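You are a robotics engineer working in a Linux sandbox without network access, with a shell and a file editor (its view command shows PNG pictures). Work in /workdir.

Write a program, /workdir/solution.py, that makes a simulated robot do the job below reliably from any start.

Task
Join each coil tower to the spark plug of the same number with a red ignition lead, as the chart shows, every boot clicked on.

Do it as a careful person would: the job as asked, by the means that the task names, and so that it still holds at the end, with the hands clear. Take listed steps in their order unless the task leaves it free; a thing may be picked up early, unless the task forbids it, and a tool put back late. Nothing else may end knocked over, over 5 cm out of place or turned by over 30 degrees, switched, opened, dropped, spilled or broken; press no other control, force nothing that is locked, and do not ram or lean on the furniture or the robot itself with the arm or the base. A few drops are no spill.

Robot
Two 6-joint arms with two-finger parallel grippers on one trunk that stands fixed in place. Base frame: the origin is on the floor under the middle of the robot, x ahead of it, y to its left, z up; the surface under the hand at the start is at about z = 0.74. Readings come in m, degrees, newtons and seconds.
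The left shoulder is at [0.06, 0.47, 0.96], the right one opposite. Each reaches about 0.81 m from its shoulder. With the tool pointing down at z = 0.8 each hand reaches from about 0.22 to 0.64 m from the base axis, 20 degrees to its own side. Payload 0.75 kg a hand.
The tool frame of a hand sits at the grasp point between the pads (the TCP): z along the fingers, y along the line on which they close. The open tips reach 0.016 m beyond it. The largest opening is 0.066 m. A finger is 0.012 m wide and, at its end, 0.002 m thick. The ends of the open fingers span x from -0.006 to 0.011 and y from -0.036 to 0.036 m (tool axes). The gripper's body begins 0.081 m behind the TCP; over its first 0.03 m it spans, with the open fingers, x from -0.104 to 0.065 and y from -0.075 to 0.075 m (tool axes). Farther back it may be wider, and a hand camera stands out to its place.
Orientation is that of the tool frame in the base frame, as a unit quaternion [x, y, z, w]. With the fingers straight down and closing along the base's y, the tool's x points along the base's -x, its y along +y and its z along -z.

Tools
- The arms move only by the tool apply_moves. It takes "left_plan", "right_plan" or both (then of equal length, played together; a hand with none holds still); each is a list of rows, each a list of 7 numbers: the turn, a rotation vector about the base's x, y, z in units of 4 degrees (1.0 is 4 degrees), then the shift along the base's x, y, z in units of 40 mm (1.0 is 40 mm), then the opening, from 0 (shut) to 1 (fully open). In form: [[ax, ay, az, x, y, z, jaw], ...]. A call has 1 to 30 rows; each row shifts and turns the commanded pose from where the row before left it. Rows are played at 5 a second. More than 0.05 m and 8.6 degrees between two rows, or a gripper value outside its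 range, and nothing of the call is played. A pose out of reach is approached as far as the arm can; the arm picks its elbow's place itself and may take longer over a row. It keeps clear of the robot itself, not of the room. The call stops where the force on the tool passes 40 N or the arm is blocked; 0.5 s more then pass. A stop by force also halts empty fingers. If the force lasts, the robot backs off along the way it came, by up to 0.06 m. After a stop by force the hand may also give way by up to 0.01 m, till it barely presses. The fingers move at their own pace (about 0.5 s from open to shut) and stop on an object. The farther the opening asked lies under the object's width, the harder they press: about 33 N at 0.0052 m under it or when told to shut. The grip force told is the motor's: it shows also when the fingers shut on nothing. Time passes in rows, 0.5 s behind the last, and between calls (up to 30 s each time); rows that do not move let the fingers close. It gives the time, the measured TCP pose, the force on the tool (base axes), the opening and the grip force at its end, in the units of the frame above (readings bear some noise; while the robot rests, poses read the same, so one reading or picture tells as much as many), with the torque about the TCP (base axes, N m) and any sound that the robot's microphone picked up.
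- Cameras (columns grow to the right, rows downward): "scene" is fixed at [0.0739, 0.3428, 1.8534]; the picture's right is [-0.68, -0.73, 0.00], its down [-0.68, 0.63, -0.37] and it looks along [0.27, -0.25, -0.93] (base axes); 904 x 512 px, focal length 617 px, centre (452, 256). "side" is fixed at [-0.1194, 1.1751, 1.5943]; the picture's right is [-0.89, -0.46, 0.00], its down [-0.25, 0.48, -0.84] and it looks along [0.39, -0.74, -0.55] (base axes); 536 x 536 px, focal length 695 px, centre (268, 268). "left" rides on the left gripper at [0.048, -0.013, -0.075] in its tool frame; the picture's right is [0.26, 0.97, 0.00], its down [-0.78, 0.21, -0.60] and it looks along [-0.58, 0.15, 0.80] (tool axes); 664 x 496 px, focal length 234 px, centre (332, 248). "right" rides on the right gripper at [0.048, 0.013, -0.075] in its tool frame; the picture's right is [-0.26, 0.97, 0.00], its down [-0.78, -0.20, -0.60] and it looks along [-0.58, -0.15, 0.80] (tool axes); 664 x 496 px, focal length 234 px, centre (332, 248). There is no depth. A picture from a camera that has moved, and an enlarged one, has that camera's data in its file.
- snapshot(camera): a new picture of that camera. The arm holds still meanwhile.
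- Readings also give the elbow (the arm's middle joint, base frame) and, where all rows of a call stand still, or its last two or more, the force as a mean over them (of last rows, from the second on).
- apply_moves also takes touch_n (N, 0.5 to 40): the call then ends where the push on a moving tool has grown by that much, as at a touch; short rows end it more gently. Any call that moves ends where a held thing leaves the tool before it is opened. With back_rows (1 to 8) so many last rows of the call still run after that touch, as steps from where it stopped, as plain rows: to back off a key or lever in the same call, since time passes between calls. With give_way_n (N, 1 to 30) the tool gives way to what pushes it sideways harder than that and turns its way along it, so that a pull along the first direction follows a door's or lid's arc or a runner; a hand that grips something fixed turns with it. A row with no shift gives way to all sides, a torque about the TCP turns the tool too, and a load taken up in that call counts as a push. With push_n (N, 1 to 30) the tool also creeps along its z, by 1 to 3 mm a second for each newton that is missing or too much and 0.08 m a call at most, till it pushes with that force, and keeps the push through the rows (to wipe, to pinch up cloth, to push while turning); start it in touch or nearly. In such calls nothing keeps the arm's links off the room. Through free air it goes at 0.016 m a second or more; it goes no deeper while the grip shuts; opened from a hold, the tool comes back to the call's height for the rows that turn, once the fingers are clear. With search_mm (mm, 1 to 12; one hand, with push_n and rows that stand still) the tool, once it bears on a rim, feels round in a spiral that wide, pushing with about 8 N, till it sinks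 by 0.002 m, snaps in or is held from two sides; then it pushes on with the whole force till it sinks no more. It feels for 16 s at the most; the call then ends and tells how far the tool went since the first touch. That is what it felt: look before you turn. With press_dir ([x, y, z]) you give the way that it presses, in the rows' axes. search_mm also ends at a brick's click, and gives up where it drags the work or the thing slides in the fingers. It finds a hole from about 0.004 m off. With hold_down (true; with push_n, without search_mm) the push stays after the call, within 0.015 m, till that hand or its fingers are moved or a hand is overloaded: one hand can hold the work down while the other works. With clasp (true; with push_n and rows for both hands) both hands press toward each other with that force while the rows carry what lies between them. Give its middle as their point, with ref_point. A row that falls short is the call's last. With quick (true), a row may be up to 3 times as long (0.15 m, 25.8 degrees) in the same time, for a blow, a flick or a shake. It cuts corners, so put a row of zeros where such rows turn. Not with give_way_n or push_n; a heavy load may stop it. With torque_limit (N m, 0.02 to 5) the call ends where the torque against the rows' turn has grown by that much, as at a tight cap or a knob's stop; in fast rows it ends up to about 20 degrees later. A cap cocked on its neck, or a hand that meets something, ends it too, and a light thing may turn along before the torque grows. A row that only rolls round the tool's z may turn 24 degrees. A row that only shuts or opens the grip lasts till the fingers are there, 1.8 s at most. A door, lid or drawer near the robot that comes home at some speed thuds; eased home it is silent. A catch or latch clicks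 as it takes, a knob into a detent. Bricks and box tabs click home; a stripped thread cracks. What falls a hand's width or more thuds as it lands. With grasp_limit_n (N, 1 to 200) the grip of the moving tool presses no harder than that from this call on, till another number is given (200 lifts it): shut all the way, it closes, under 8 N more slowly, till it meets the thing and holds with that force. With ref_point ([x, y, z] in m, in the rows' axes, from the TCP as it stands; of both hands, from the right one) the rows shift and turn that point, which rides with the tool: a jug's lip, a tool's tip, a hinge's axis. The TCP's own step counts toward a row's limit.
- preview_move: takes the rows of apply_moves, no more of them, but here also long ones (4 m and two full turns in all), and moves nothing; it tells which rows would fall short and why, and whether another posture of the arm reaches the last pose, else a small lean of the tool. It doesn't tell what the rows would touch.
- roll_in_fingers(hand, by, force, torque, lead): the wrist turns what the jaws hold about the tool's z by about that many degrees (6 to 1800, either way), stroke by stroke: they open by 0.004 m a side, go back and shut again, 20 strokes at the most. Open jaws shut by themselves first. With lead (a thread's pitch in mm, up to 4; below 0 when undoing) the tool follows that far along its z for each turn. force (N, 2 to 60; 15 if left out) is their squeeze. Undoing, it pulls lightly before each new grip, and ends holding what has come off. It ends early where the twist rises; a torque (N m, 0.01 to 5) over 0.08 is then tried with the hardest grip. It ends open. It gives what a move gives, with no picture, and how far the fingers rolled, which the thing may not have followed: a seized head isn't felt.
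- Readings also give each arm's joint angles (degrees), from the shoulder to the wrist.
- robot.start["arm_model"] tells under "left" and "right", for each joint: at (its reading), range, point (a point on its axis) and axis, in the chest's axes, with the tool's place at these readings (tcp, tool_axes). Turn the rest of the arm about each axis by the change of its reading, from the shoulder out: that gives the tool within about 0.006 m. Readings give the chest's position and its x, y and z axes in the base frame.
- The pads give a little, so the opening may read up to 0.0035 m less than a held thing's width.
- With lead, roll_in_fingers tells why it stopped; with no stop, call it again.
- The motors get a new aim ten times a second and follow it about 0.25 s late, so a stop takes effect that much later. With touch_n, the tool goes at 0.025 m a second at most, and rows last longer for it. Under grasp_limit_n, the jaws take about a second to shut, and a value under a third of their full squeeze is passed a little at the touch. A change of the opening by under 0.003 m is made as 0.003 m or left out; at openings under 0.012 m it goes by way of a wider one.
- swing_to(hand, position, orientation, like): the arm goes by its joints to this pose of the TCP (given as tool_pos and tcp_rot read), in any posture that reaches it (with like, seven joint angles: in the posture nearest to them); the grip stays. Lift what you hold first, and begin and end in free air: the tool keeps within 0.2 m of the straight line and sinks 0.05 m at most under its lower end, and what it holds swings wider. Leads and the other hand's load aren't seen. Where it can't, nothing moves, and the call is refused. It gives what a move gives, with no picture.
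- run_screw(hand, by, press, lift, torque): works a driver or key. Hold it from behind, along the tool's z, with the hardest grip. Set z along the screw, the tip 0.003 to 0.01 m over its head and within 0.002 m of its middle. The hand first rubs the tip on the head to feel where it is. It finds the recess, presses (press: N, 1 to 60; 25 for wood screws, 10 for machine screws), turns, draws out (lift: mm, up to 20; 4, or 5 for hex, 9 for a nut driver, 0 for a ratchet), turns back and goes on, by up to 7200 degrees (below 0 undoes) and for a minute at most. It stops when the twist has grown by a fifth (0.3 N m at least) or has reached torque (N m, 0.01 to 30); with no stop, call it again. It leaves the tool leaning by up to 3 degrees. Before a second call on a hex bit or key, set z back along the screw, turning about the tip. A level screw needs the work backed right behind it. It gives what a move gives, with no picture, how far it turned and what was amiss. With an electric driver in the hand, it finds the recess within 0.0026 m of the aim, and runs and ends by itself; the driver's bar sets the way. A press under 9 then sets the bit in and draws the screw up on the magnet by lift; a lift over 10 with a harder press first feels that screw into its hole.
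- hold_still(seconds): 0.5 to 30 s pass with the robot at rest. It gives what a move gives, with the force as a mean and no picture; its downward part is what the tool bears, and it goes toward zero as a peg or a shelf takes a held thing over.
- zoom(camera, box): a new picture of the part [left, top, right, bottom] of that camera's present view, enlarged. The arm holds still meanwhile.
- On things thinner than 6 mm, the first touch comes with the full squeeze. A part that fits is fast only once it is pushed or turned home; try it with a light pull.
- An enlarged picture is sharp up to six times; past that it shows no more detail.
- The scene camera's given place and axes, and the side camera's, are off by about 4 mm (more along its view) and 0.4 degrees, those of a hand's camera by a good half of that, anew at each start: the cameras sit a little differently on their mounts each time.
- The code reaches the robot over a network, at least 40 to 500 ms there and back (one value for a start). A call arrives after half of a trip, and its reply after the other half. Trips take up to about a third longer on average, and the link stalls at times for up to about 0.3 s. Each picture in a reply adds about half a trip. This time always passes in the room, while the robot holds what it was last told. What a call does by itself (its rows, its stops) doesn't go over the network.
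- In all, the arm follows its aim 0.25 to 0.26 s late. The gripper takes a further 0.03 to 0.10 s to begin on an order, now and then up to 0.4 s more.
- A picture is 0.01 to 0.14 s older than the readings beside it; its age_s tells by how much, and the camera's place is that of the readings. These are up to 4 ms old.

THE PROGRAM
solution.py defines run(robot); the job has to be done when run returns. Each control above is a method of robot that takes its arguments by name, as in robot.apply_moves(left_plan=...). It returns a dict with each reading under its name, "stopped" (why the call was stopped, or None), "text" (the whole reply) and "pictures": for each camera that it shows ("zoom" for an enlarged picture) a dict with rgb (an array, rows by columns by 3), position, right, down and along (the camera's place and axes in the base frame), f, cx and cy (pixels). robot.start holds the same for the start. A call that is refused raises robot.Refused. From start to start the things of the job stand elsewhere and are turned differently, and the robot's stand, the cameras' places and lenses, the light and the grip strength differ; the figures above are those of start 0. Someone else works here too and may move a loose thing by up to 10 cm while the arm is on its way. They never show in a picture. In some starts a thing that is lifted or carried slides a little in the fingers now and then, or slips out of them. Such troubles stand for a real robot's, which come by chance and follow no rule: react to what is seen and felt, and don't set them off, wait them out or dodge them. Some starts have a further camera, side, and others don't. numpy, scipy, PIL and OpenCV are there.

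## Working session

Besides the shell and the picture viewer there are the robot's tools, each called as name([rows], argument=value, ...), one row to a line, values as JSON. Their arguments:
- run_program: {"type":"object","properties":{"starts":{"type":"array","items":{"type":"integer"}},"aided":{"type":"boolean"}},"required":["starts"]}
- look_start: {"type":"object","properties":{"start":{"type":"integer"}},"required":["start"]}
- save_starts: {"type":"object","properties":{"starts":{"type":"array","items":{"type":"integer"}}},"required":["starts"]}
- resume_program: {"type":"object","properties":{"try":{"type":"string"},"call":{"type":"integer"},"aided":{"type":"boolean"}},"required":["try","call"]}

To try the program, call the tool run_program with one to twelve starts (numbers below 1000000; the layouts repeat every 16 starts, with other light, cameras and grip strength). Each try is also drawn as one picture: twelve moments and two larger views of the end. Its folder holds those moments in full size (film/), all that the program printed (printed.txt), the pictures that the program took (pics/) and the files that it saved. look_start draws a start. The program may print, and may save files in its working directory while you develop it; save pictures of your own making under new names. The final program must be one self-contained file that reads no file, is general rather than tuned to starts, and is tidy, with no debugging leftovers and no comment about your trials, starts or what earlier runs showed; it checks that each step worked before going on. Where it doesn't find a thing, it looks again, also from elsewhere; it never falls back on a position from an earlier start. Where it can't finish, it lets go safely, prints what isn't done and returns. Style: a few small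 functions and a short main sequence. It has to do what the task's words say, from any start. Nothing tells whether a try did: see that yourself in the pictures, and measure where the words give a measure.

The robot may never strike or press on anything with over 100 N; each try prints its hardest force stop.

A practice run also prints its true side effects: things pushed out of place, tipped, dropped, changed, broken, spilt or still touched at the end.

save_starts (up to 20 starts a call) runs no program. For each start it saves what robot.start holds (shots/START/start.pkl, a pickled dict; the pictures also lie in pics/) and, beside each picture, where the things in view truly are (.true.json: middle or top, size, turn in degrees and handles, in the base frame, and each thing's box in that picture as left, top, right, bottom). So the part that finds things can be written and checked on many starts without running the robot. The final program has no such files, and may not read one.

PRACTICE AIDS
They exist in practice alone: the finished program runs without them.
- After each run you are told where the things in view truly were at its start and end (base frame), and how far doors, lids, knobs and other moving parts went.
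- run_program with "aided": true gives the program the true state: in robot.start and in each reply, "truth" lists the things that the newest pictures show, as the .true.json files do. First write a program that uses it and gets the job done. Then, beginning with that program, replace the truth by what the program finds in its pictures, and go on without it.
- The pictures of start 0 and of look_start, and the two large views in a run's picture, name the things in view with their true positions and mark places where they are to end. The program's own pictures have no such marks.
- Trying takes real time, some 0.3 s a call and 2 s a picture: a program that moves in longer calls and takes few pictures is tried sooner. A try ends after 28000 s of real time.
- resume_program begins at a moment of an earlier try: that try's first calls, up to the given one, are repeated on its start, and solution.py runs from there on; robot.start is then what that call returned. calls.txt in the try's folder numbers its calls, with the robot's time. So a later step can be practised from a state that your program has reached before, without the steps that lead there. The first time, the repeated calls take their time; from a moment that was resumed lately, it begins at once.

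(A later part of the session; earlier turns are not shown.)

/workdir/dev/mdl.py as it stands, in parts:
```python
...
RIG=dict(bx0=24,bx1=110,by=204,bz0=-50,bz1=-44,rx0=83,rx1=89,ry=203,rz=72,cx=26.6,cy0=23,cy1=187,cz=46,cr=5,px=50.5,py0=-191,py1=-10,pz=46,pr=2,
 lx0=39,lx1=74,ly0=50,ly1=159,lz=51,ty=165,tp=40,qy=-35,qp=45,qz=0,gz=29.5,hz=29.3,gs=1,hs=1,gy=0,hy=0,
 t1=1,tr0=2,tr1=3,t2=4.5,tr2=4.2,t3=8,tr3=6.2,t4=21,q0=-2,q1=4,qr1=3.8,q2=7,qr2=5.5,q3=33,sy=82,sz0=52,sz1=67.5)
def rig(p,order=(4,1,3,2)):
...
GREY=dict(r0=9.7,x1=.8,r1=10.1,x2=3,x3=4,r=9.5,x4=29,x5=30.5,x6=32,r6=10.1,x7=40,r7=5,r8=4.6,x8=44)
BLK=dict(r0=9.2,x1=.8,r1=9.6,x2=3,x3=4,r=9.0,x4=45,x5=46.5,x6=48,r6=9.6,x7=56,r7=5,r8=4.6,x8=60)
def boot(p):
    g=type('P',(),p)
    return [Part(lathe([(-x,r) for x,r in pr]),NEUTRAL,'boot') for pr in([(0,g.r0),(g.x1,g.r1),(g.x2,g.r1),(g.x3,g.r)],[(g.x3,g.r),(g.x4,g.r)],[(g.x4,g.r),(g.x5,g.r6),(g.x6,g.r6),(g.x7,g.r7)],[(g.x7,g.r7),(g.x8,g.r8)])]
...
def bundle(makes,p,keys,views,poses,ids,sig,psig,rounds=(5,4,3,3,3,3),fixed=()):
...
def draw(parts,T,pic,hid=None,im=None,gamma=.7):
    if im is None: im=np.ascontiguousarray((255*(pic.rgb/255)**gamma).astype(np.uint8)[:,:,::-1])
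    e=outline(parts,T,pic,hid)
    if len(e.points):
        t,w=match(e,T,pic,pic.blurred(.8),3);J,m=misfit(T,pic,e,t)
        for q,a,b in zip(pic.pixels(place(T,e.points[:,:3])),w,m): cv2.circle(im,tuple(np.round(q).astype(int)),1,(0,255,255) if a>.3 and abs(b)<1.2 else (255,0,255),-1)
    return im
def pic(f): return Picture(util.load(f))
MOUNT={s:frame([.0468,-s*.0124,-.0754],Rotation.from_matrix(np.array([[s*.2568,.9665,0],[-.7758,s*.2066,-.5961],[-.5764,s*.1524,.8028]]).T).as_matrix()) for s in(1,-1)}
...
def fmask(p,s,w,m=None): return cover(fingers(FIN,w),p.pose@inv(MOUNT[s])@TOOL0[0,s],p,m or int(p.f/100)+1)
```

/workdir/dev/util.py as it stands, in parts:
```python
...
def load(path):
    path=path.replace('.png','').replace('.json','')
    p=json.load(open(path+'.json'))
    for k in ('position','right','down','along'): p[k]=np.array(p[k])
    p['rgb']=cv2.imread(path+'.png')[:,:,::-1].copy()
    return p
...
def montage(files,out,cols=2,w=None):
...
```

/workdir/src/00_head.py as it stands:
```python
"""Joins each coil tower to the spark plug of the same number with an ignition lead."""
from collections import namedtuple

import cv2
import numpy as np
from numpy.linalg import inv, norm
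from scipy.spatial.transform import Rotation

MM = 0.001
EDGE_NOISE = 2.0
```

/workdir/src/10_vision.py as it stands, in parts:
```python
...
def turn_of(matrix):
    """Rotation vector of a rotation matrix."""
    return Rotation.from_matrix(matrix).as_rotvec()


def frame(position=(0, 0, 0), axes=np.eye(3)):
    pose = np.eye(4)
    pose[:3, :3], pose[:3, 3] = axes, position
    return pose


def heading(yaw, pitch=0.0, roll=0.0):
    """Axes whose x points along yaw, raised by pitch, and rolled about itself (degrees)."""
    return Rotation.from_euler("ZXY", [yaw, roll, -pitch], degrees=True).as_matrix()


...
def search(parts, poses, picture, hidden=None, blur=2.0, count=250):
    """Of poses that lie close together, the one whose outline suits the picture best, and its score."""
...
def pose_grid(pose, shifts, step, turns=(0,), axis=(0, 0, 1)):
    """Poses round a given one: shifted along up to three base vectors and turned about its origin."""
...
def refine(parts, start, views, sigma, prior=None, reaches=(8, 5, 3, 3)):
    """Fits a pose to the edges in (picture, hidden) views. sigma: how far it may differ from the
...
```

View /workdir/pics/a.png

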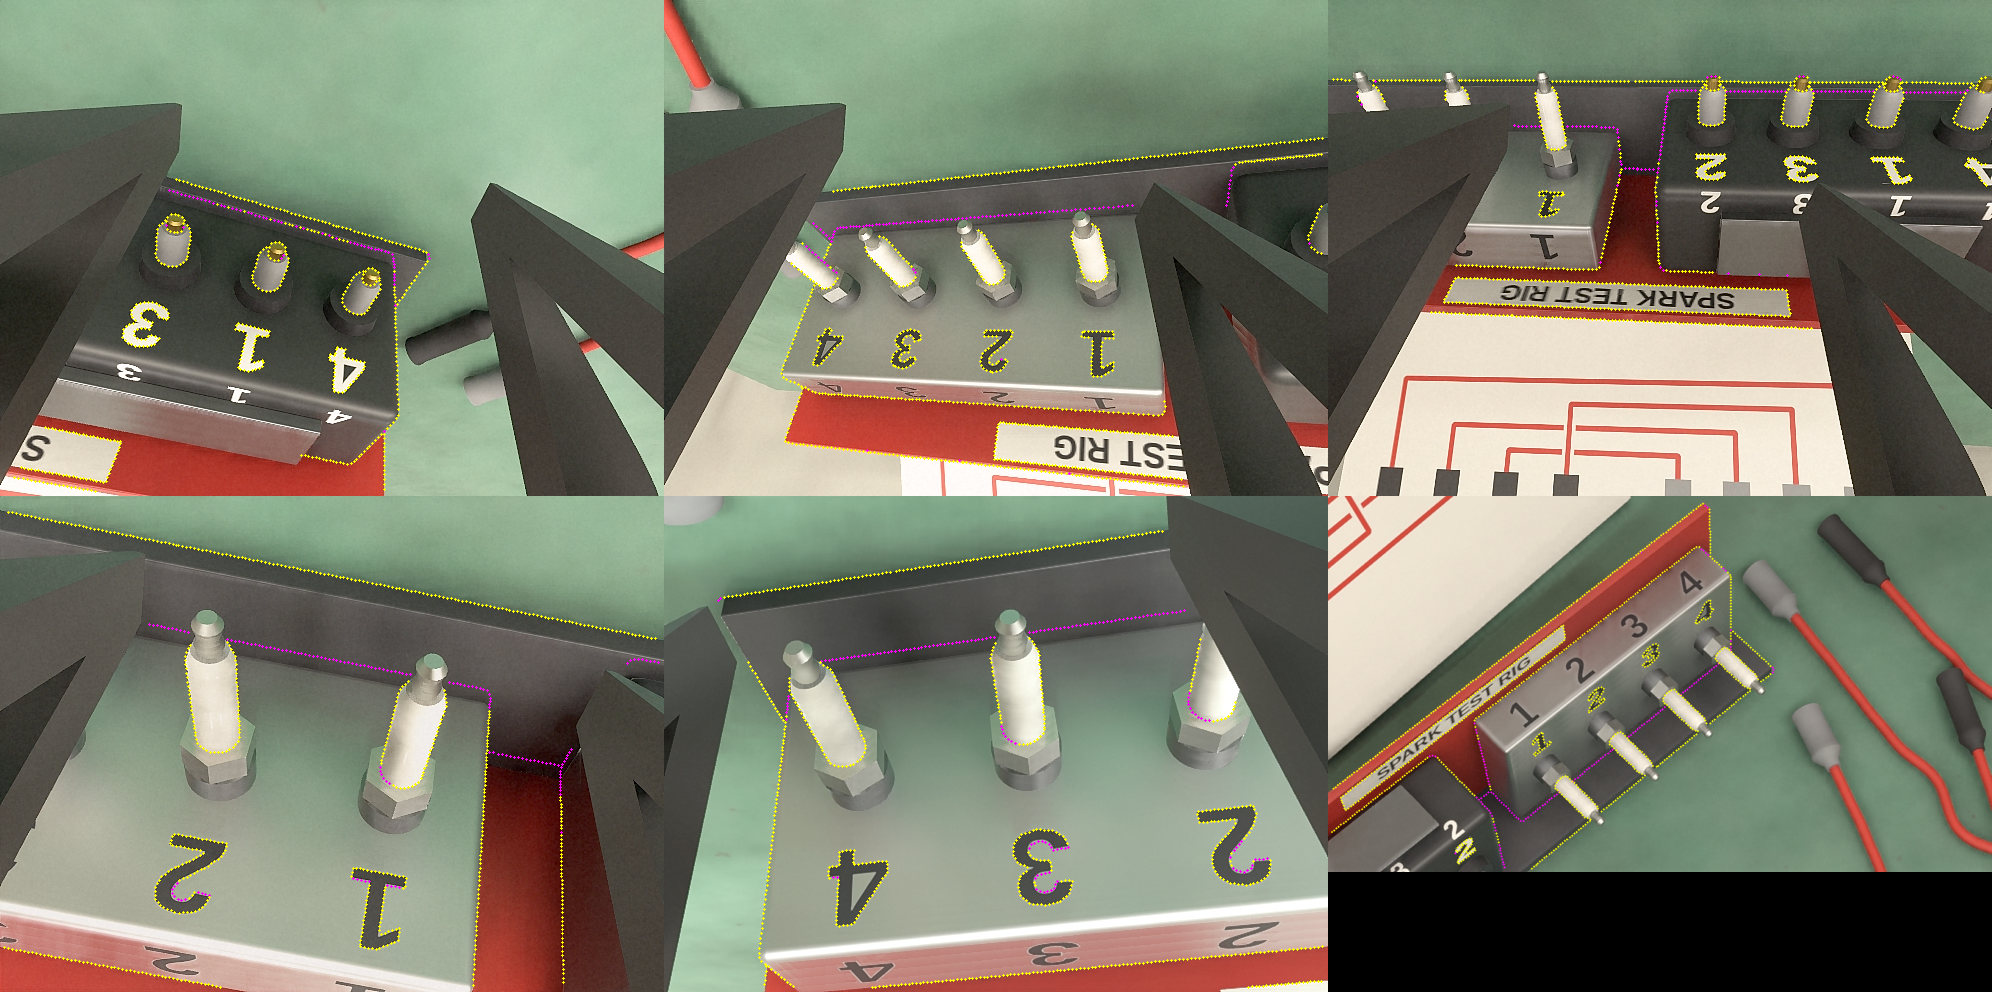

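```bash
cd /workdir; cat > dev/ba7.py <<'E'
from mdl import *
p0,T,names=pickle.load(open('dev/rig.pkl','rb'))
names=[n if len(n)>3 else f'runs/002_start0/pics/{n}_zoom' for n in names]
V=[]
for i,n in enumerate(names):
    p=pic(n);V.append((p,None if i>=len(names)-3 else fmask(p,-1 if 17<=i<20 else 1,.066)))
p0.update(bz1=-40.5,t1=.5,tr0=2.6,tr1=3.1)
keys=[k for k in RIG if k not in('ty','tp','q0','lx0','lx1','ly0','ly1','lz','t1','tr0','bx1')]
sel=list(range(24))+[len(V)-3,len(V)-2,len(V)-1]
p,_=bundle([rig]*len(sel),p0,keys,[V[i] for i in sel],[T[i] for i in sel],range(len(sel)),[.01]*3+[2]*3,{'*':.3,'gs':.02,'hs':.02},rounds=(8,6,5,4,3,3))
pickle.dump(p,open('dev/rigp.pkl','wb'))
parts=rig(p);out=[]
for i in range(len(V)-3):
    r=refine(parts,T[i],[V[i]],[.01]*3+[2]*3)
    tool=V[i][0].pose@inv(MOUNT[-1 if 17<=i<20 else 1])
    # true tool pose, with the rig placed at its nominal pose
    true=frame([.504,.075,.790])@inv(r.pose)@tool
    out.append(np.r_[(true[:3,3]-tool[:3,3])*1000,np.degrees(turn_of(true[:3,:3]@tool[:3,:3].T))])
    print(i,tool[:3,3]*1000,out[-1],round(r.share,2))
print(np.std(out[20:],0))
E
python3 dev/ba7.py | cut -c1-900
cat > dev/ba8.py <<'E'
from mdl import *
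G=(frame([.62,.372,.7495],heading(-29))@frame([.022,0,0]),GREY,[('006',k) for k in('033','038','043')]+[('004','129'),('004','135')])
B=(frame([.585,.318,.749],heading(-29))@frame([.03,0,0]),BLK,[('006',k) for k in('034','039')]+[('004','129')])
ims=[]
for T0,P,fs in(G,B):
    V=[];T=[]
    for r,f in fs:
        p=pic(f'runs/{r}_start0/pics/{f}_zoom');h=fmask(p,1,.066);parts=boot(P)
        c=[search(parts,pose_grid(T0@frame([0,0,0],heading(a)),[p.pose[:3,0]*.024,p.pose[:3,1]*.024],.001),p,h,blur=p.f/100) for a in(-8,-4,0,4)]
        t,sc=max(c,key=lambda x:x[1]);r=refine(parts,t,[(p,h)],[.01]*3+[1,3,5],reaches=(16,12,8,5,3));V.append((p,h));T.append(r.pose);print(f,sc,r.share,(r.pose[:3,3]-T0[:3,3])*1000)
    p,T=bundle([boot]*len(V),P,[k for k in P if k not in('x8',)],V,T,range(len(V)),[.01]*3+[1,1,5],{'*':.3},rounds=(8,6,5,4,3,3))
    print([(t[:3,3]-T0[:3,3])*1000 for t in T])
    ims+=[draw(boot(p),t,*v) for t,v in zip(T,V)]
util.montage(ims,'pics/a.png',4,450)
E
python3 dev/ba8.py
```

```text
share [0.86 0.84 0.92 0.86 0.82 0.88 0.86 0.81 0.86 0.89 0.8  0.81 0.88 0.81 0.81 0.76 0.71 0.78 0.78 0.73 0.87 0.84 0.84 0.89 0.81 0.86 0.67]
bx0=24.51(0.06), by=204.36(0.05), bz0=-49.78(0.07), bz1=-41.37(0.07), rx0=83.99(0.05), rx1=90.18(0.07), ry=204.42(0.06), rz=71.38(0.06), cx=27.93(0.04), cy0=20.18(0.04), cy1=189.55(0.04), cz=45.91(0.05), cr=5.98(0.08), px=51.80(0.06), py0=-194.58(0.06), py1=-9.93(0.04), pz=45.98(0.06), pr=3.26(0.08), qy=-34.89(0.04), qp=44.95(0.02), qz=0.05(0.06), gz=29.77(0.02), hz=29.76(0.05), gs=1.01(0.00), hs=0.98(0.00), gy=-0.16(0.01), hy=-0.16(0.02), tr1=3.04(0.01), t2=4.37(0.04), tr2=4.68(0.04), t3=7.27(0.06), tr3=6.21(0.01), t4=20.68(0.04), q1=4.19(0.28), qr1=3.28(0.11), q2=9.70(0.11), qr2=5.17(0.01), q3=36.20(0.06), sy=85.05(0.05), sz0=53.19(0.05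), sz1=69.37(0.05)
0 [434.58 200.47 852.18] [-6.07  1.84 -0.53 -2.44  0.15  3.61] 0.82
1 [455.27 201.01 833.05] [-6.6   1.92 -0.97 -1.82  0.03  3.78] 0.78
2 [447.72 204.7  805.01] [-6.4   2.77 -1.05 -2.9   0.37  3.54] 0.85
3 [441.35 262.94 823.36] [-4.61  3.14 -0.95 -2.15  0.05  3.63] 0.79
4 [445.29 126.45 831.38] [-7.23  1.56 -0.96 -2.33  0.27  3.51] 0.74
5 [451.74  54.77 833.96] [-7.39  2.64  0.06 -3.    1.09  3.26] 0.82
6 [442.49  34.35 836.73] [-6.55  2.49  1.11 -2.82  1.3   3.24] 0.78
7 [493.64 202.1  921.39] [-6.66  2.57 -0.97 -1.96 -0.07  3.27] 0.73
8 [475.29 104.3  930.82] [-7.63  2.66 -0.23 -2.43  0.54  3.11] 0.8
9 [421.49 123.75 923.44] [-7.27  1.87 -0.03 -2.07  0.41  3.22] 0.84
10 [468.52 220.55 826.11] [-5.62  2.56 -0.72 -2.47  0.2   3.62] 0.73
11 [471.48 140.96 831.69] [-6.67  2.36 -0.7  -2.68  0.37  3.45] 0.73
12 [469.22 178.45 800.79] [-6.45  2.54 -0.78 -2.83  0.43  3.5 ] 0.81
13 [461.2  224.64 831.17] [-4.93  2.92  0.09 -2.38  0.33  3.69] 0.74
14 [479.97  27.01 830.61] [-8.06  2.43 -0.05 -2.94  0.96  3.03] 0.72
15 [500.26 243.42 870.55] [-5.71  3.15 -1.48 -2.17 -0.12  3.4 ] 0.69
16 [487.49  75.8  870.38] [-7.13  2.61  0.29 -2.4   0.74  3.24] 0.63
17 [470.19 -68.28 829.51] [-4.    9.97  1.58 -2.21 -1.58  4.87] 0.69
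18 [473.02 -20.18 816.67] [-4.82 10.25  1.77 -2.31 -1.82  4.81] 0.69
19 [ 501.44 -108.66  871.19] [-4.64  8.39  0.   -1.13 -1.43  4.61] 0.66
20 [457.23 196.84 810.21] [-6.23  2.64 -0.31 -2.77  0.38  3.57] 0.8
21 [471.69 185.14 812.23] [-6.33  2.69 -0.55 -2.85  0.35  3.46] 0.76
22 [471.08 187.07 811.56] [-6.35  2.46 -0.85 -2.79  0.4   3.53] 0.76
23 [448.15 201.44 814.1 ] [-5.85  2.23 -0.52 -2.81  0.34  3.54] 0.82
24 [450.95 196.05 817.87] [-6.16  2.53 -0.69 -2.79  0.41  3.52] 0.82
25 [461.58 183.28 815.2 ] [-5.95  2.62 -0.41 -2.96  0.44  3.42] 0.77
26 [453.39 181.54 811.4 ] [-6.62  2.32 -0.67 -2.77  0.4   3.52] 0.79
27 [449.02 185.05 823.94] [-6.33  2.33 -0.57 -2.82  0.43  3.53] 0.81
28 [471.64 200.25 821.22] [-6.1   2.71 -0.79 -2.78  0.34  3.53] 0.76
29 [456.31 181.5  820.27] [-6.23  2.38 -0.59 -2.84  0.44  3.5 ] 0.78
30 [460.6  180.86 819.76] [-6.72  2.35 -0.61 -2.83  0.44  3.5 ] 0.78
31 [468.68 188.71 820.46] [-6.34  2.54 -0.72 -2.83  0.36  3.51] 0.78
32 [447.24 194.82 807.69] [-6.27  2.19 -0.73 -2.78  0.38  3.56] 0.82
33 [446.64 194.29 819.36] [-6.49  2.64 -1.03 -2.72  0.46  3.54] 0.83
34 [460.3  180.54 829.83] [-6.33  2.54 -0.64 -2.88  0.45  3.43] 0.8
35 [464.45 186.26 822.34] [-6.43  2.05 -0.55 -2.94  0.44  3.4 ] 0.79
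36 [447.59 201.26 808.11] [-5.97  2.36 -0.95 -2.73  0.3   3.57] 0.82
37 [467.01 182.49 825.92] [-6.23  3.01 -0.69 -2.85  0.43  3.47] 0.78
38 [457.54 182.44 819.97] [-5.85  2.24 -0.61 -2.84  0.41  3.51] 0.79
39 [469.91 195.06 818.89] [-6.28  2.49 -0.57 -2.81  0.37  3.52] 0.77
40 [455.66 178.69 817.54] [-6.26  2.34 -0.68 -2.82  0.46  3.52] 0.79
41 [465.43 195.88 812.72] [-6.22  2.62 -0.65 -2.78  0.4   3.54] 0.76
42 [449.87 198.94 807.1 ] [-6.13  2.33 -0.78 -2.78  0.34  3.53] 0.82
43 [470.1  180.11 822.29] [-6.31  2.61 -0.82 -2.86  0.43  3.47] 0.78
[0.21 0.21 0.16 0.06 0.04 0.04]
033 0.82213426 0.6031511880910502 [-3.08  0.71  2.21]
038 0.8593191 0.611640794376924 [-0.77  0.26  3.26]
043 0.85156345 0.6121238663289095 [-3.09  0.27  2.63]
129 0.8061201 0.7051535133365219 [-4.94 -0.45  1.58]
135 0.7009972 0.6261635978688304 [-10.65   4.04  -5.03]
share [0.9  0.91 0.9  0.89 0.91]
r0=10.06(0.07), x1=0.42(0.18), r1=10.18(0.02), x2=3.11(0.12), x3=4.20(0.16), r=9.59(0.01), x4=29.37(0.11), x5=31.08(0.13), x6=32.97(0.05), r6=10.19(0.02), x7=39.99(0.07), r7=5.23(0.04), r8=4.80(0.03)
[array([-1.97,  0.3 ,  0.02]), array([-0.48, -0.36,  1.25]), array([-2.44,  0.37,  1.13]), array([-4.5 , -2.16, -0.17]), array([-11.27,   3.44,  -7.38])]
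034 0.7934802 0.4096472776411955 [-3.82  0.24 -5.3 ]
039 0.93134916 0.27191561479589454 [-4.06  1.64 -0.81]
129 0.7508724 0.681587631782502 [-6.95 -7.57 -6.21]
share [0.94 0.93 0.76]
r0=9.07(0.08), x1=0.73(0.27), r1=9.20(0.04), x2=3.22(0.17), x3=4.25(0.22), r=8.63(0.02), x4=45.16(0.18), x5=46.72(0.19), x6=48.71(0.13), r6=9.27(0.04), x7=55.98(0.21), r7=5.19(0.11), r8=4.79(0.11)
[array([-5.55,  2.48, -2.26]), array([-3.88,  2.13, -0.31]), array([-8.01, -0.22, -1.62])]
```

View /workdir/pics/a.png

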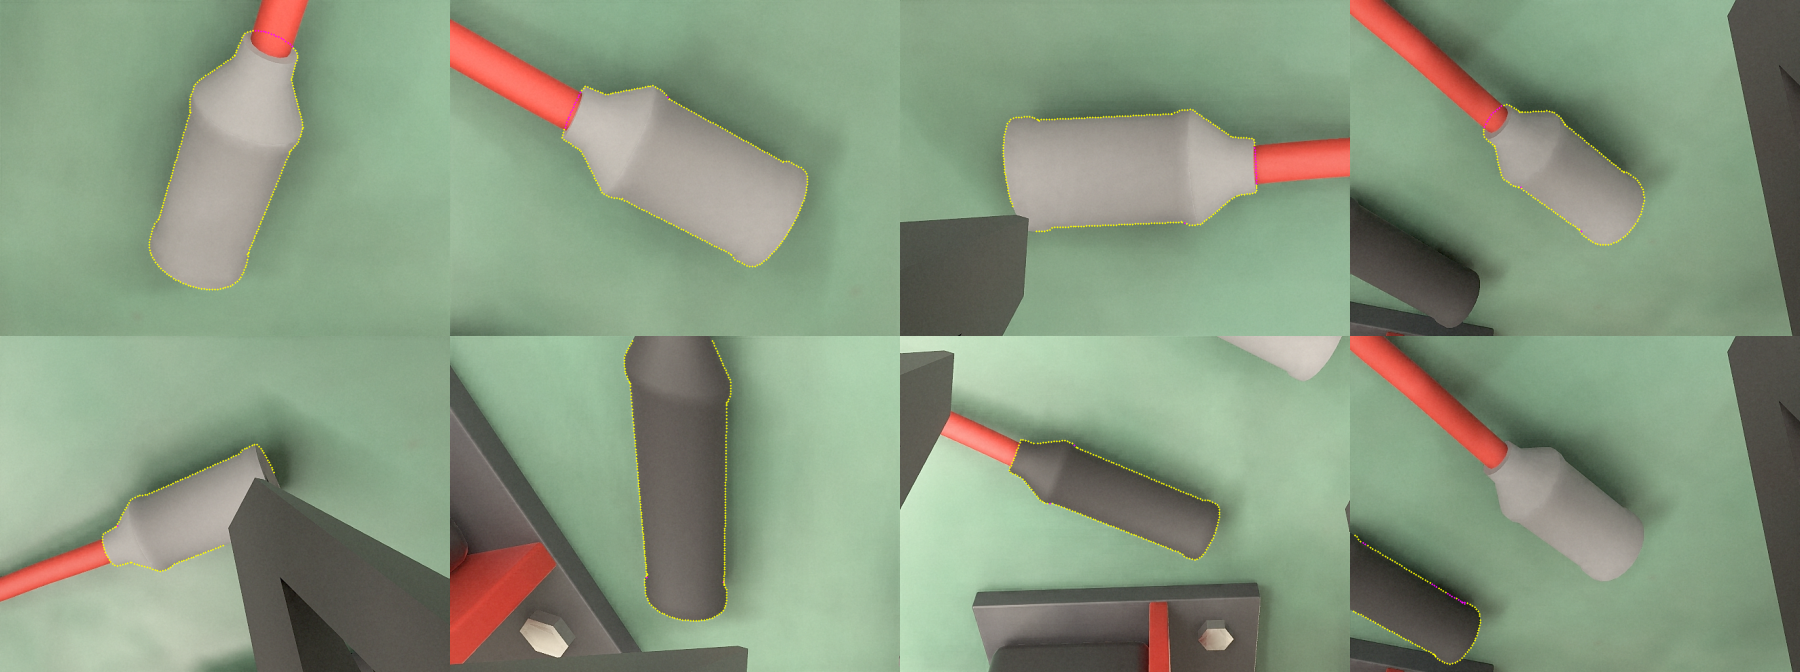

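```bash
cd /workdir; ls; ls dev src runs; cat src/00_head.py src/10_vision.py
```

```text
dev
pics
runs
shots
solution.py
src
start0
dev:
a2.py
ba1.py
ba2.py
ba3.py
ba4.py
ba5.py
ba6.py
ba7.py
ba8.py
base.py
cams.pkl
e1.py
e2.py
e3.py
e4.py
fin.pkl
mdl.py
rig.pkl
rigp.pkl
util.py

runs:
002_start0
003_start0
004_start0
005_start0
006_start0
007_start0

src:
00_head.py
10_vision.py
"""Joins each coil tower to the spark plug of the same number with an ignition lead."""
from collections import namedtuple

import cv2
import numpy as np
from numpy.linalg import inv, norm
from scipy.spatial.transform import Rotation

MM = 0.001
EDGE_NOISE = 2.0


# ---------------------------------------------------------------- geometry

def turn(vector):
    """Rotation matrix of a rotation vector."""
    return cv2.Rodrigues(np.asarray(vector, float))[0]


def turn_of(matrix):
    """Rotation vector of a rotation matrix."""
    return Rotation.from_matrix(matrix).as_rotvec()


def frame(position=(0, 0, 0), axes=np.eye(3)):
    pose = np.eye(4)
    pose[:3, :3], pose[:3, 3] = axes, position
    return pose


def heading(yaw, pitch=0.0, roll=0.0):
    """Axes whose x points along yaw, raised by pitch, and rolled about itself (degrees)."""
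    return Rotation.from_euler("ZXY", [yaw, roll, -pitch], degrees=True).as_matrix()


def yaw_of(vector):
    return np.degrees(np.arctan2(vector[1], vector[0]))


def place(pose, points):
    return np.asarray(points, float) @ pose[:3, :3].T + pose[:3, 3]


def unit(vector):
    return vector / np.maximum(norm(vector, axis=-1, keepdims=True), 1e-12)


class Picture:
    """A picture with the pose and lens of its camera; pixel centres lie at whole numbers."""

    def __init__(self, data):
        self.rgb = data["rgb"].astype(np.float32)
        self.size = np.array(self.rgb.shape[1::-1])
        self.f, self.centre = data["f"], np.array([data["cx"], data["cy"]]) - 0.5
        axes = np.column_stack([data["right"], data["down"], data["along"]])
        self.pose = frame(data["position"], Rotation.from_matrix(axes).as_matrix())

    def local(self, points):
        return (np.asarray(points) - self.pose[:3, 3]) @ self.pose[:3, :3]

    def pixels(self, points):
        local = self.local(points)
        return self.centre + self.f * local[..., :2] / np.maximum(local[..., 2:], 1e-4)

    def holds(self, pixels, margin=0):
        return ((pixels >= margin) & (pixels <= self.size - 1 - margin)).all(-1)

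    def blurred(self, sigma):
        return cv2.GaussianBlur(self.rgb, (0, 0), sigma)


def sample(image, pixels):
    """The image's values at a two-dimensional array of pixel positions."""
    return cv2.remap(image, pixels.astype(np.float32), None, cv2.INTER_LINEAR, borderMode=cv2.BORDER_REPLICATE)


# ---------------------------------------------------------------- fitting outlines to pictures

# A part is a convex solid or a flat polygon. Its cue lists the changes of colour that may be
# met on leaving it; a part without a cue only hides others. Later parts hide earlier ones.
Part = namedtuple("Part", "points cue name flat", defaults=[False])
Edges = namedtuple("Edges", "points normals cues names")
Fit = namedtuple("Fit", "pose share spread")

LIGHTER, GREENER, YELLOWER = np.array([[1 / 3, 1 / 3, 1 / 3], [-1.5, 2, -0.5], [0.5, 0.5, -1]])
BRIGHT, DARK, RED, BRASS = ([cue] * 4 for cue in (-LIGHTER, LIGHTER, GREENER / 2, -YELLOWER))
NEUTRAL = [GREENER, -GREENER / 2, LIGHTER / 2, -LIGHTER / 2]
BLACK = [GREENER, -GREENER / 2, LIGHTER / 2, LIGHTER / 2]


def outline(parts, pose, picture, hidden=None, spacing=4):
    """The visible points of the parts' outlines, with their outward normals in the picture."""
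    owner = np.full(picture.size[::-1], -1, np.int16)
    ranks, found = {}, []
    for part in parts:
        world = place(pose, part.points[:, :3])
        corners = picture.pixels(world)
        if picture.local(world)[:, 2].min() < 0.004 or (corners.max(0) < 0).any() or (corners.min(0) > picture.size).any():
            continue
        ring = np.arange(len(corners)) if part.flat else cv2.convexHull(corners.astype(np.float32), returnPoints=False)[:, 0]
        if cv2.contourArea(corners[ring].astype(np.float32), True) < 0:
            ring = ring[::-1]
        rank = ranks.setdefault(part.name, len(ranks))
        cv2.fillPoly(owner, [np.round(corners[ring] * 4).astype(np.int32)], rank, shift=2)
        if part.cue is not None:
            sides = corners[np.roll(ring, -1)] - corners[ring]
            ends = np.r_[0, np.cumsum(norm(sides, axis=1))]
            along = np.arange(spacing / 2, ends[-1], spacing)
            side = np.searchsorted(ends, along) - 1
            share = ((along - ends[side]) / np.diff(ends)[side])[:, None]
            points = part.points[ring[side]] * (1 - share) + part.points[np.roll(ring, -1)[side]] * share
            found.append((points, unit(sides[side])[:, ::-1] * [1, -1], np.tile(part.cue, (len(side), 1, 1)), np.full(len(side), rank)))
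    if not found:
        return Edges(np.zeros((0, 3)), np.zeros((0, 2)), np.zeros((0, 4, 3)), np.array([], str))
    if hidden is not None:
        owner[hidden] = len(ranks)
    points, normals, cues, rank = map(np.concatenate, zip(*found))
    pixels = picture.pixels(place(pose, points[:, :3]))
    inner, outer = (owner[tuple(np.clip(np.round(pixels + k * normals), 0, picture.size - 1).astype(int).T[::-1])] for k in (-1, 2))
    seen = picture.holds(pixels, 4) & (inner <= rank) & (outer < rank)
    return Edges(points[seen], normals[seen], cues[seen].astype(np.float32), np.array(list(ranks))[rank[seen]])


def cover(parts, pose, picture, margin=0):
    """The pixels that convex parts take up."""
    mask = np.zeros(picture.size[::-1], np.uint8)
    for part in parts:
        corners = np.clip(picture.pixels(place(pose, part.points[:, :3])), -3e4, 3e4)
        cv2.fillConvexPoly(mask, cv2.convexHull(np.round(corners).astype(np.int32)), 1)
    return cv2.dilate(mask, np.ones((2 * margin + 1,) * 2, np.uint8)) > 0


def contrast(inside, outside, cues):
    """How strongly the colour changes from inside to outside in a way that the cues allow."""
    change = ((outside - inside) @ cues.transpose(0, 2, 1)).max(-1)
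    return change / ((inside + outside).mean(-1, keepdims=True).mean(1) / 2 + 25)


def search(parts, poses, picture, hidden=None, blur=2.0, count=250):
    """Of poses that lie close together, the one whose outline suits the picture best, and its score."""
    edges = outline(parts, poses[len(poses) // 2], picture, hidden)
    if len(edges.points) < 10:
        return poses[len(poses) // 2], 0.0
    pick = slice(None, None, 1 + len(edges.points) // count)
    points, step, cues = edges.points[pick], edges.normals[pick, None] * blur, edges.cues[pick]
    image, scores = picture.blurred(blur / 2), []
    for batch in np.array_split(poses, 1 + len(poses) // 2000):
        pixels = picture.pixels((batch[:, :3, :3] @ points.T + batch[:, :3, 3:]).transpose(2, 0, 1))
        inside, outside = sample(image, pixels - step), sample(image, pixels + step)
        change = ((outside - inside) @ cues.transpose(0, 2, 1)).max(-1) / ((inside + outside).mean(-1) / 2 + 25)
        scores.append((np.tanh(change / 0.3) * picture.holds(pixels)).mean(0))
    scores = np.concatenate(scores)
    return poses[scores.argmax()], scores.max()


def pose_grid(pose, shifts, step, turns=(0,), axis=(0, 0, 1)):
    """Poses round a given one: shifted along up to three base vectors and turned about its origin."""
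    offsets = np.zeros((1, 3))
    for shift in np.asarray(shifts, float):
        count = int(round(norm(shift) / step))
        offsets = (offsets[:, None] + np.linspace(-1, 1, 2 * count + 1)[:, None] * shift).reshape(-1, 3)
    poses = np.array([frame(pose[:3, 3], turn(np.radians(angle) * np.asarray(axis)) @ pose[:3, :3]) for angle in turns])
    poses = np.repeat(poses, len(offsets), 0)
    poses[:, :3, 3] += np.tile(offsets, (len(turns), 1))
    return poses


def match(edges, pose, picture, image, reach):
    """For each outline point: the pixel of the picture's edge near it, and that edge's weight."""
    pixels = picture.pixels(place(pose, edges.points[:, :3]))
    offsets = np.arange(-reach - 2, reach + 2.1, 0.5)
    line = pixels[:, None] + offsets[:, None] * edges.normals[:, None]
    across = edges.normals[:, None, ::-1] * [1, -1]
    colours = sum(sample(image, line + k * across) for k in (-1.5, 0, 1.5)) / 3
    strength = contrast(colours[:, :-6], colours[:, 6:], edges.cues)
    before, middle, after = strength[:, :-2], strength[:, 1:-1], strength[:, 2:]
    offsets = offsets[4:-4]
    merit = np.where((middle > before) & (middle >= after), middle, 0) * np.exp(-0.7 * (offsets / reach) ** 2)
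    best = np.arange(len(pixels)), merit.argmax(1)
    bend = np.minimum(before[best] - 2 * middle[best] + after[best], -1e-6)
    offset = offsets[best[1]] + 0.25 * np.clip((before[best] - after[best]) / bend, -1, 1)
    return pixels + offset[:, None] * edges.normals, np.clip((merit[best] - 0.04) / 0.16, 0, 1)


def refine(parts, start, views, sigma, prior=None, reaches=(8, 5, 3, 3)):
    """Fits a pose to the edges in (picture, hidden) views. sigma: how far it may differ from the
    prior, as shifts (m) along and turns (degrees) about its own axes."""
    pose, prior = start, start if prior is None else prior
    firmness = np.diag(1 / np.r_[sigma[:3], np.radians(sigma[3:])] ** 2)
    images = [picture.blurred(0.8) for picture, _ in views]
    for reach in reaches:
        sets = []
        for (picture, hidden), image in zip(views, images):
            edges = outline(parts, pose, picture, hidden)
            if len(edges.points):
                sets.append((picture, edges, *match(edges, pose, picture, image, reach)))
        if not sets:
            return Fit(start, 0.0, inv(firmness))
        for scale in reach * np.array([1, 0.6, 0.4, 0.3]):
            slope, miss, weight = map(np.concatenate, zip(*[(*misfit(pose, *s[:3]), s[3]) for s in sets]))
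            weight = weight / (1 + (miss / scale) ** 2) ** 2
            certainty = slope.T * (weight / EDGE_NOISE ** 2)
            back = inv(pose) @ prior
            spread = inv(certainty @ slope + firmness)
            step = spread @ (certainty @ miss + firmness @ np.r_[back[:3, 3], turn_of(back[:3, :3])])
            pose = pose @ frame(step[:3], turn(step[3:]))
    return Fit(pose, weight.mean(), spread)


def misfit(pose, picture, edges, targets):
    """How the outline points move along their normals as the pose changes, and how far they have to."""
    points = edges.points[:, :3]
    world = place(pose, points)
    local = picture.local(world)
    slope = np.c_[edges.normals, -(edges.normals * local[:, :2]).sum(1) / local[:, 2]] * picture.f / local[:, 2:]
    slope = slope @ picture.pose[:3, :3].T @ pose[:3, :3]
    return np.c_[slope, np.cross(points, slope)], ((targets - picture.pixels(world)) * edges.normals).sum(1)
```

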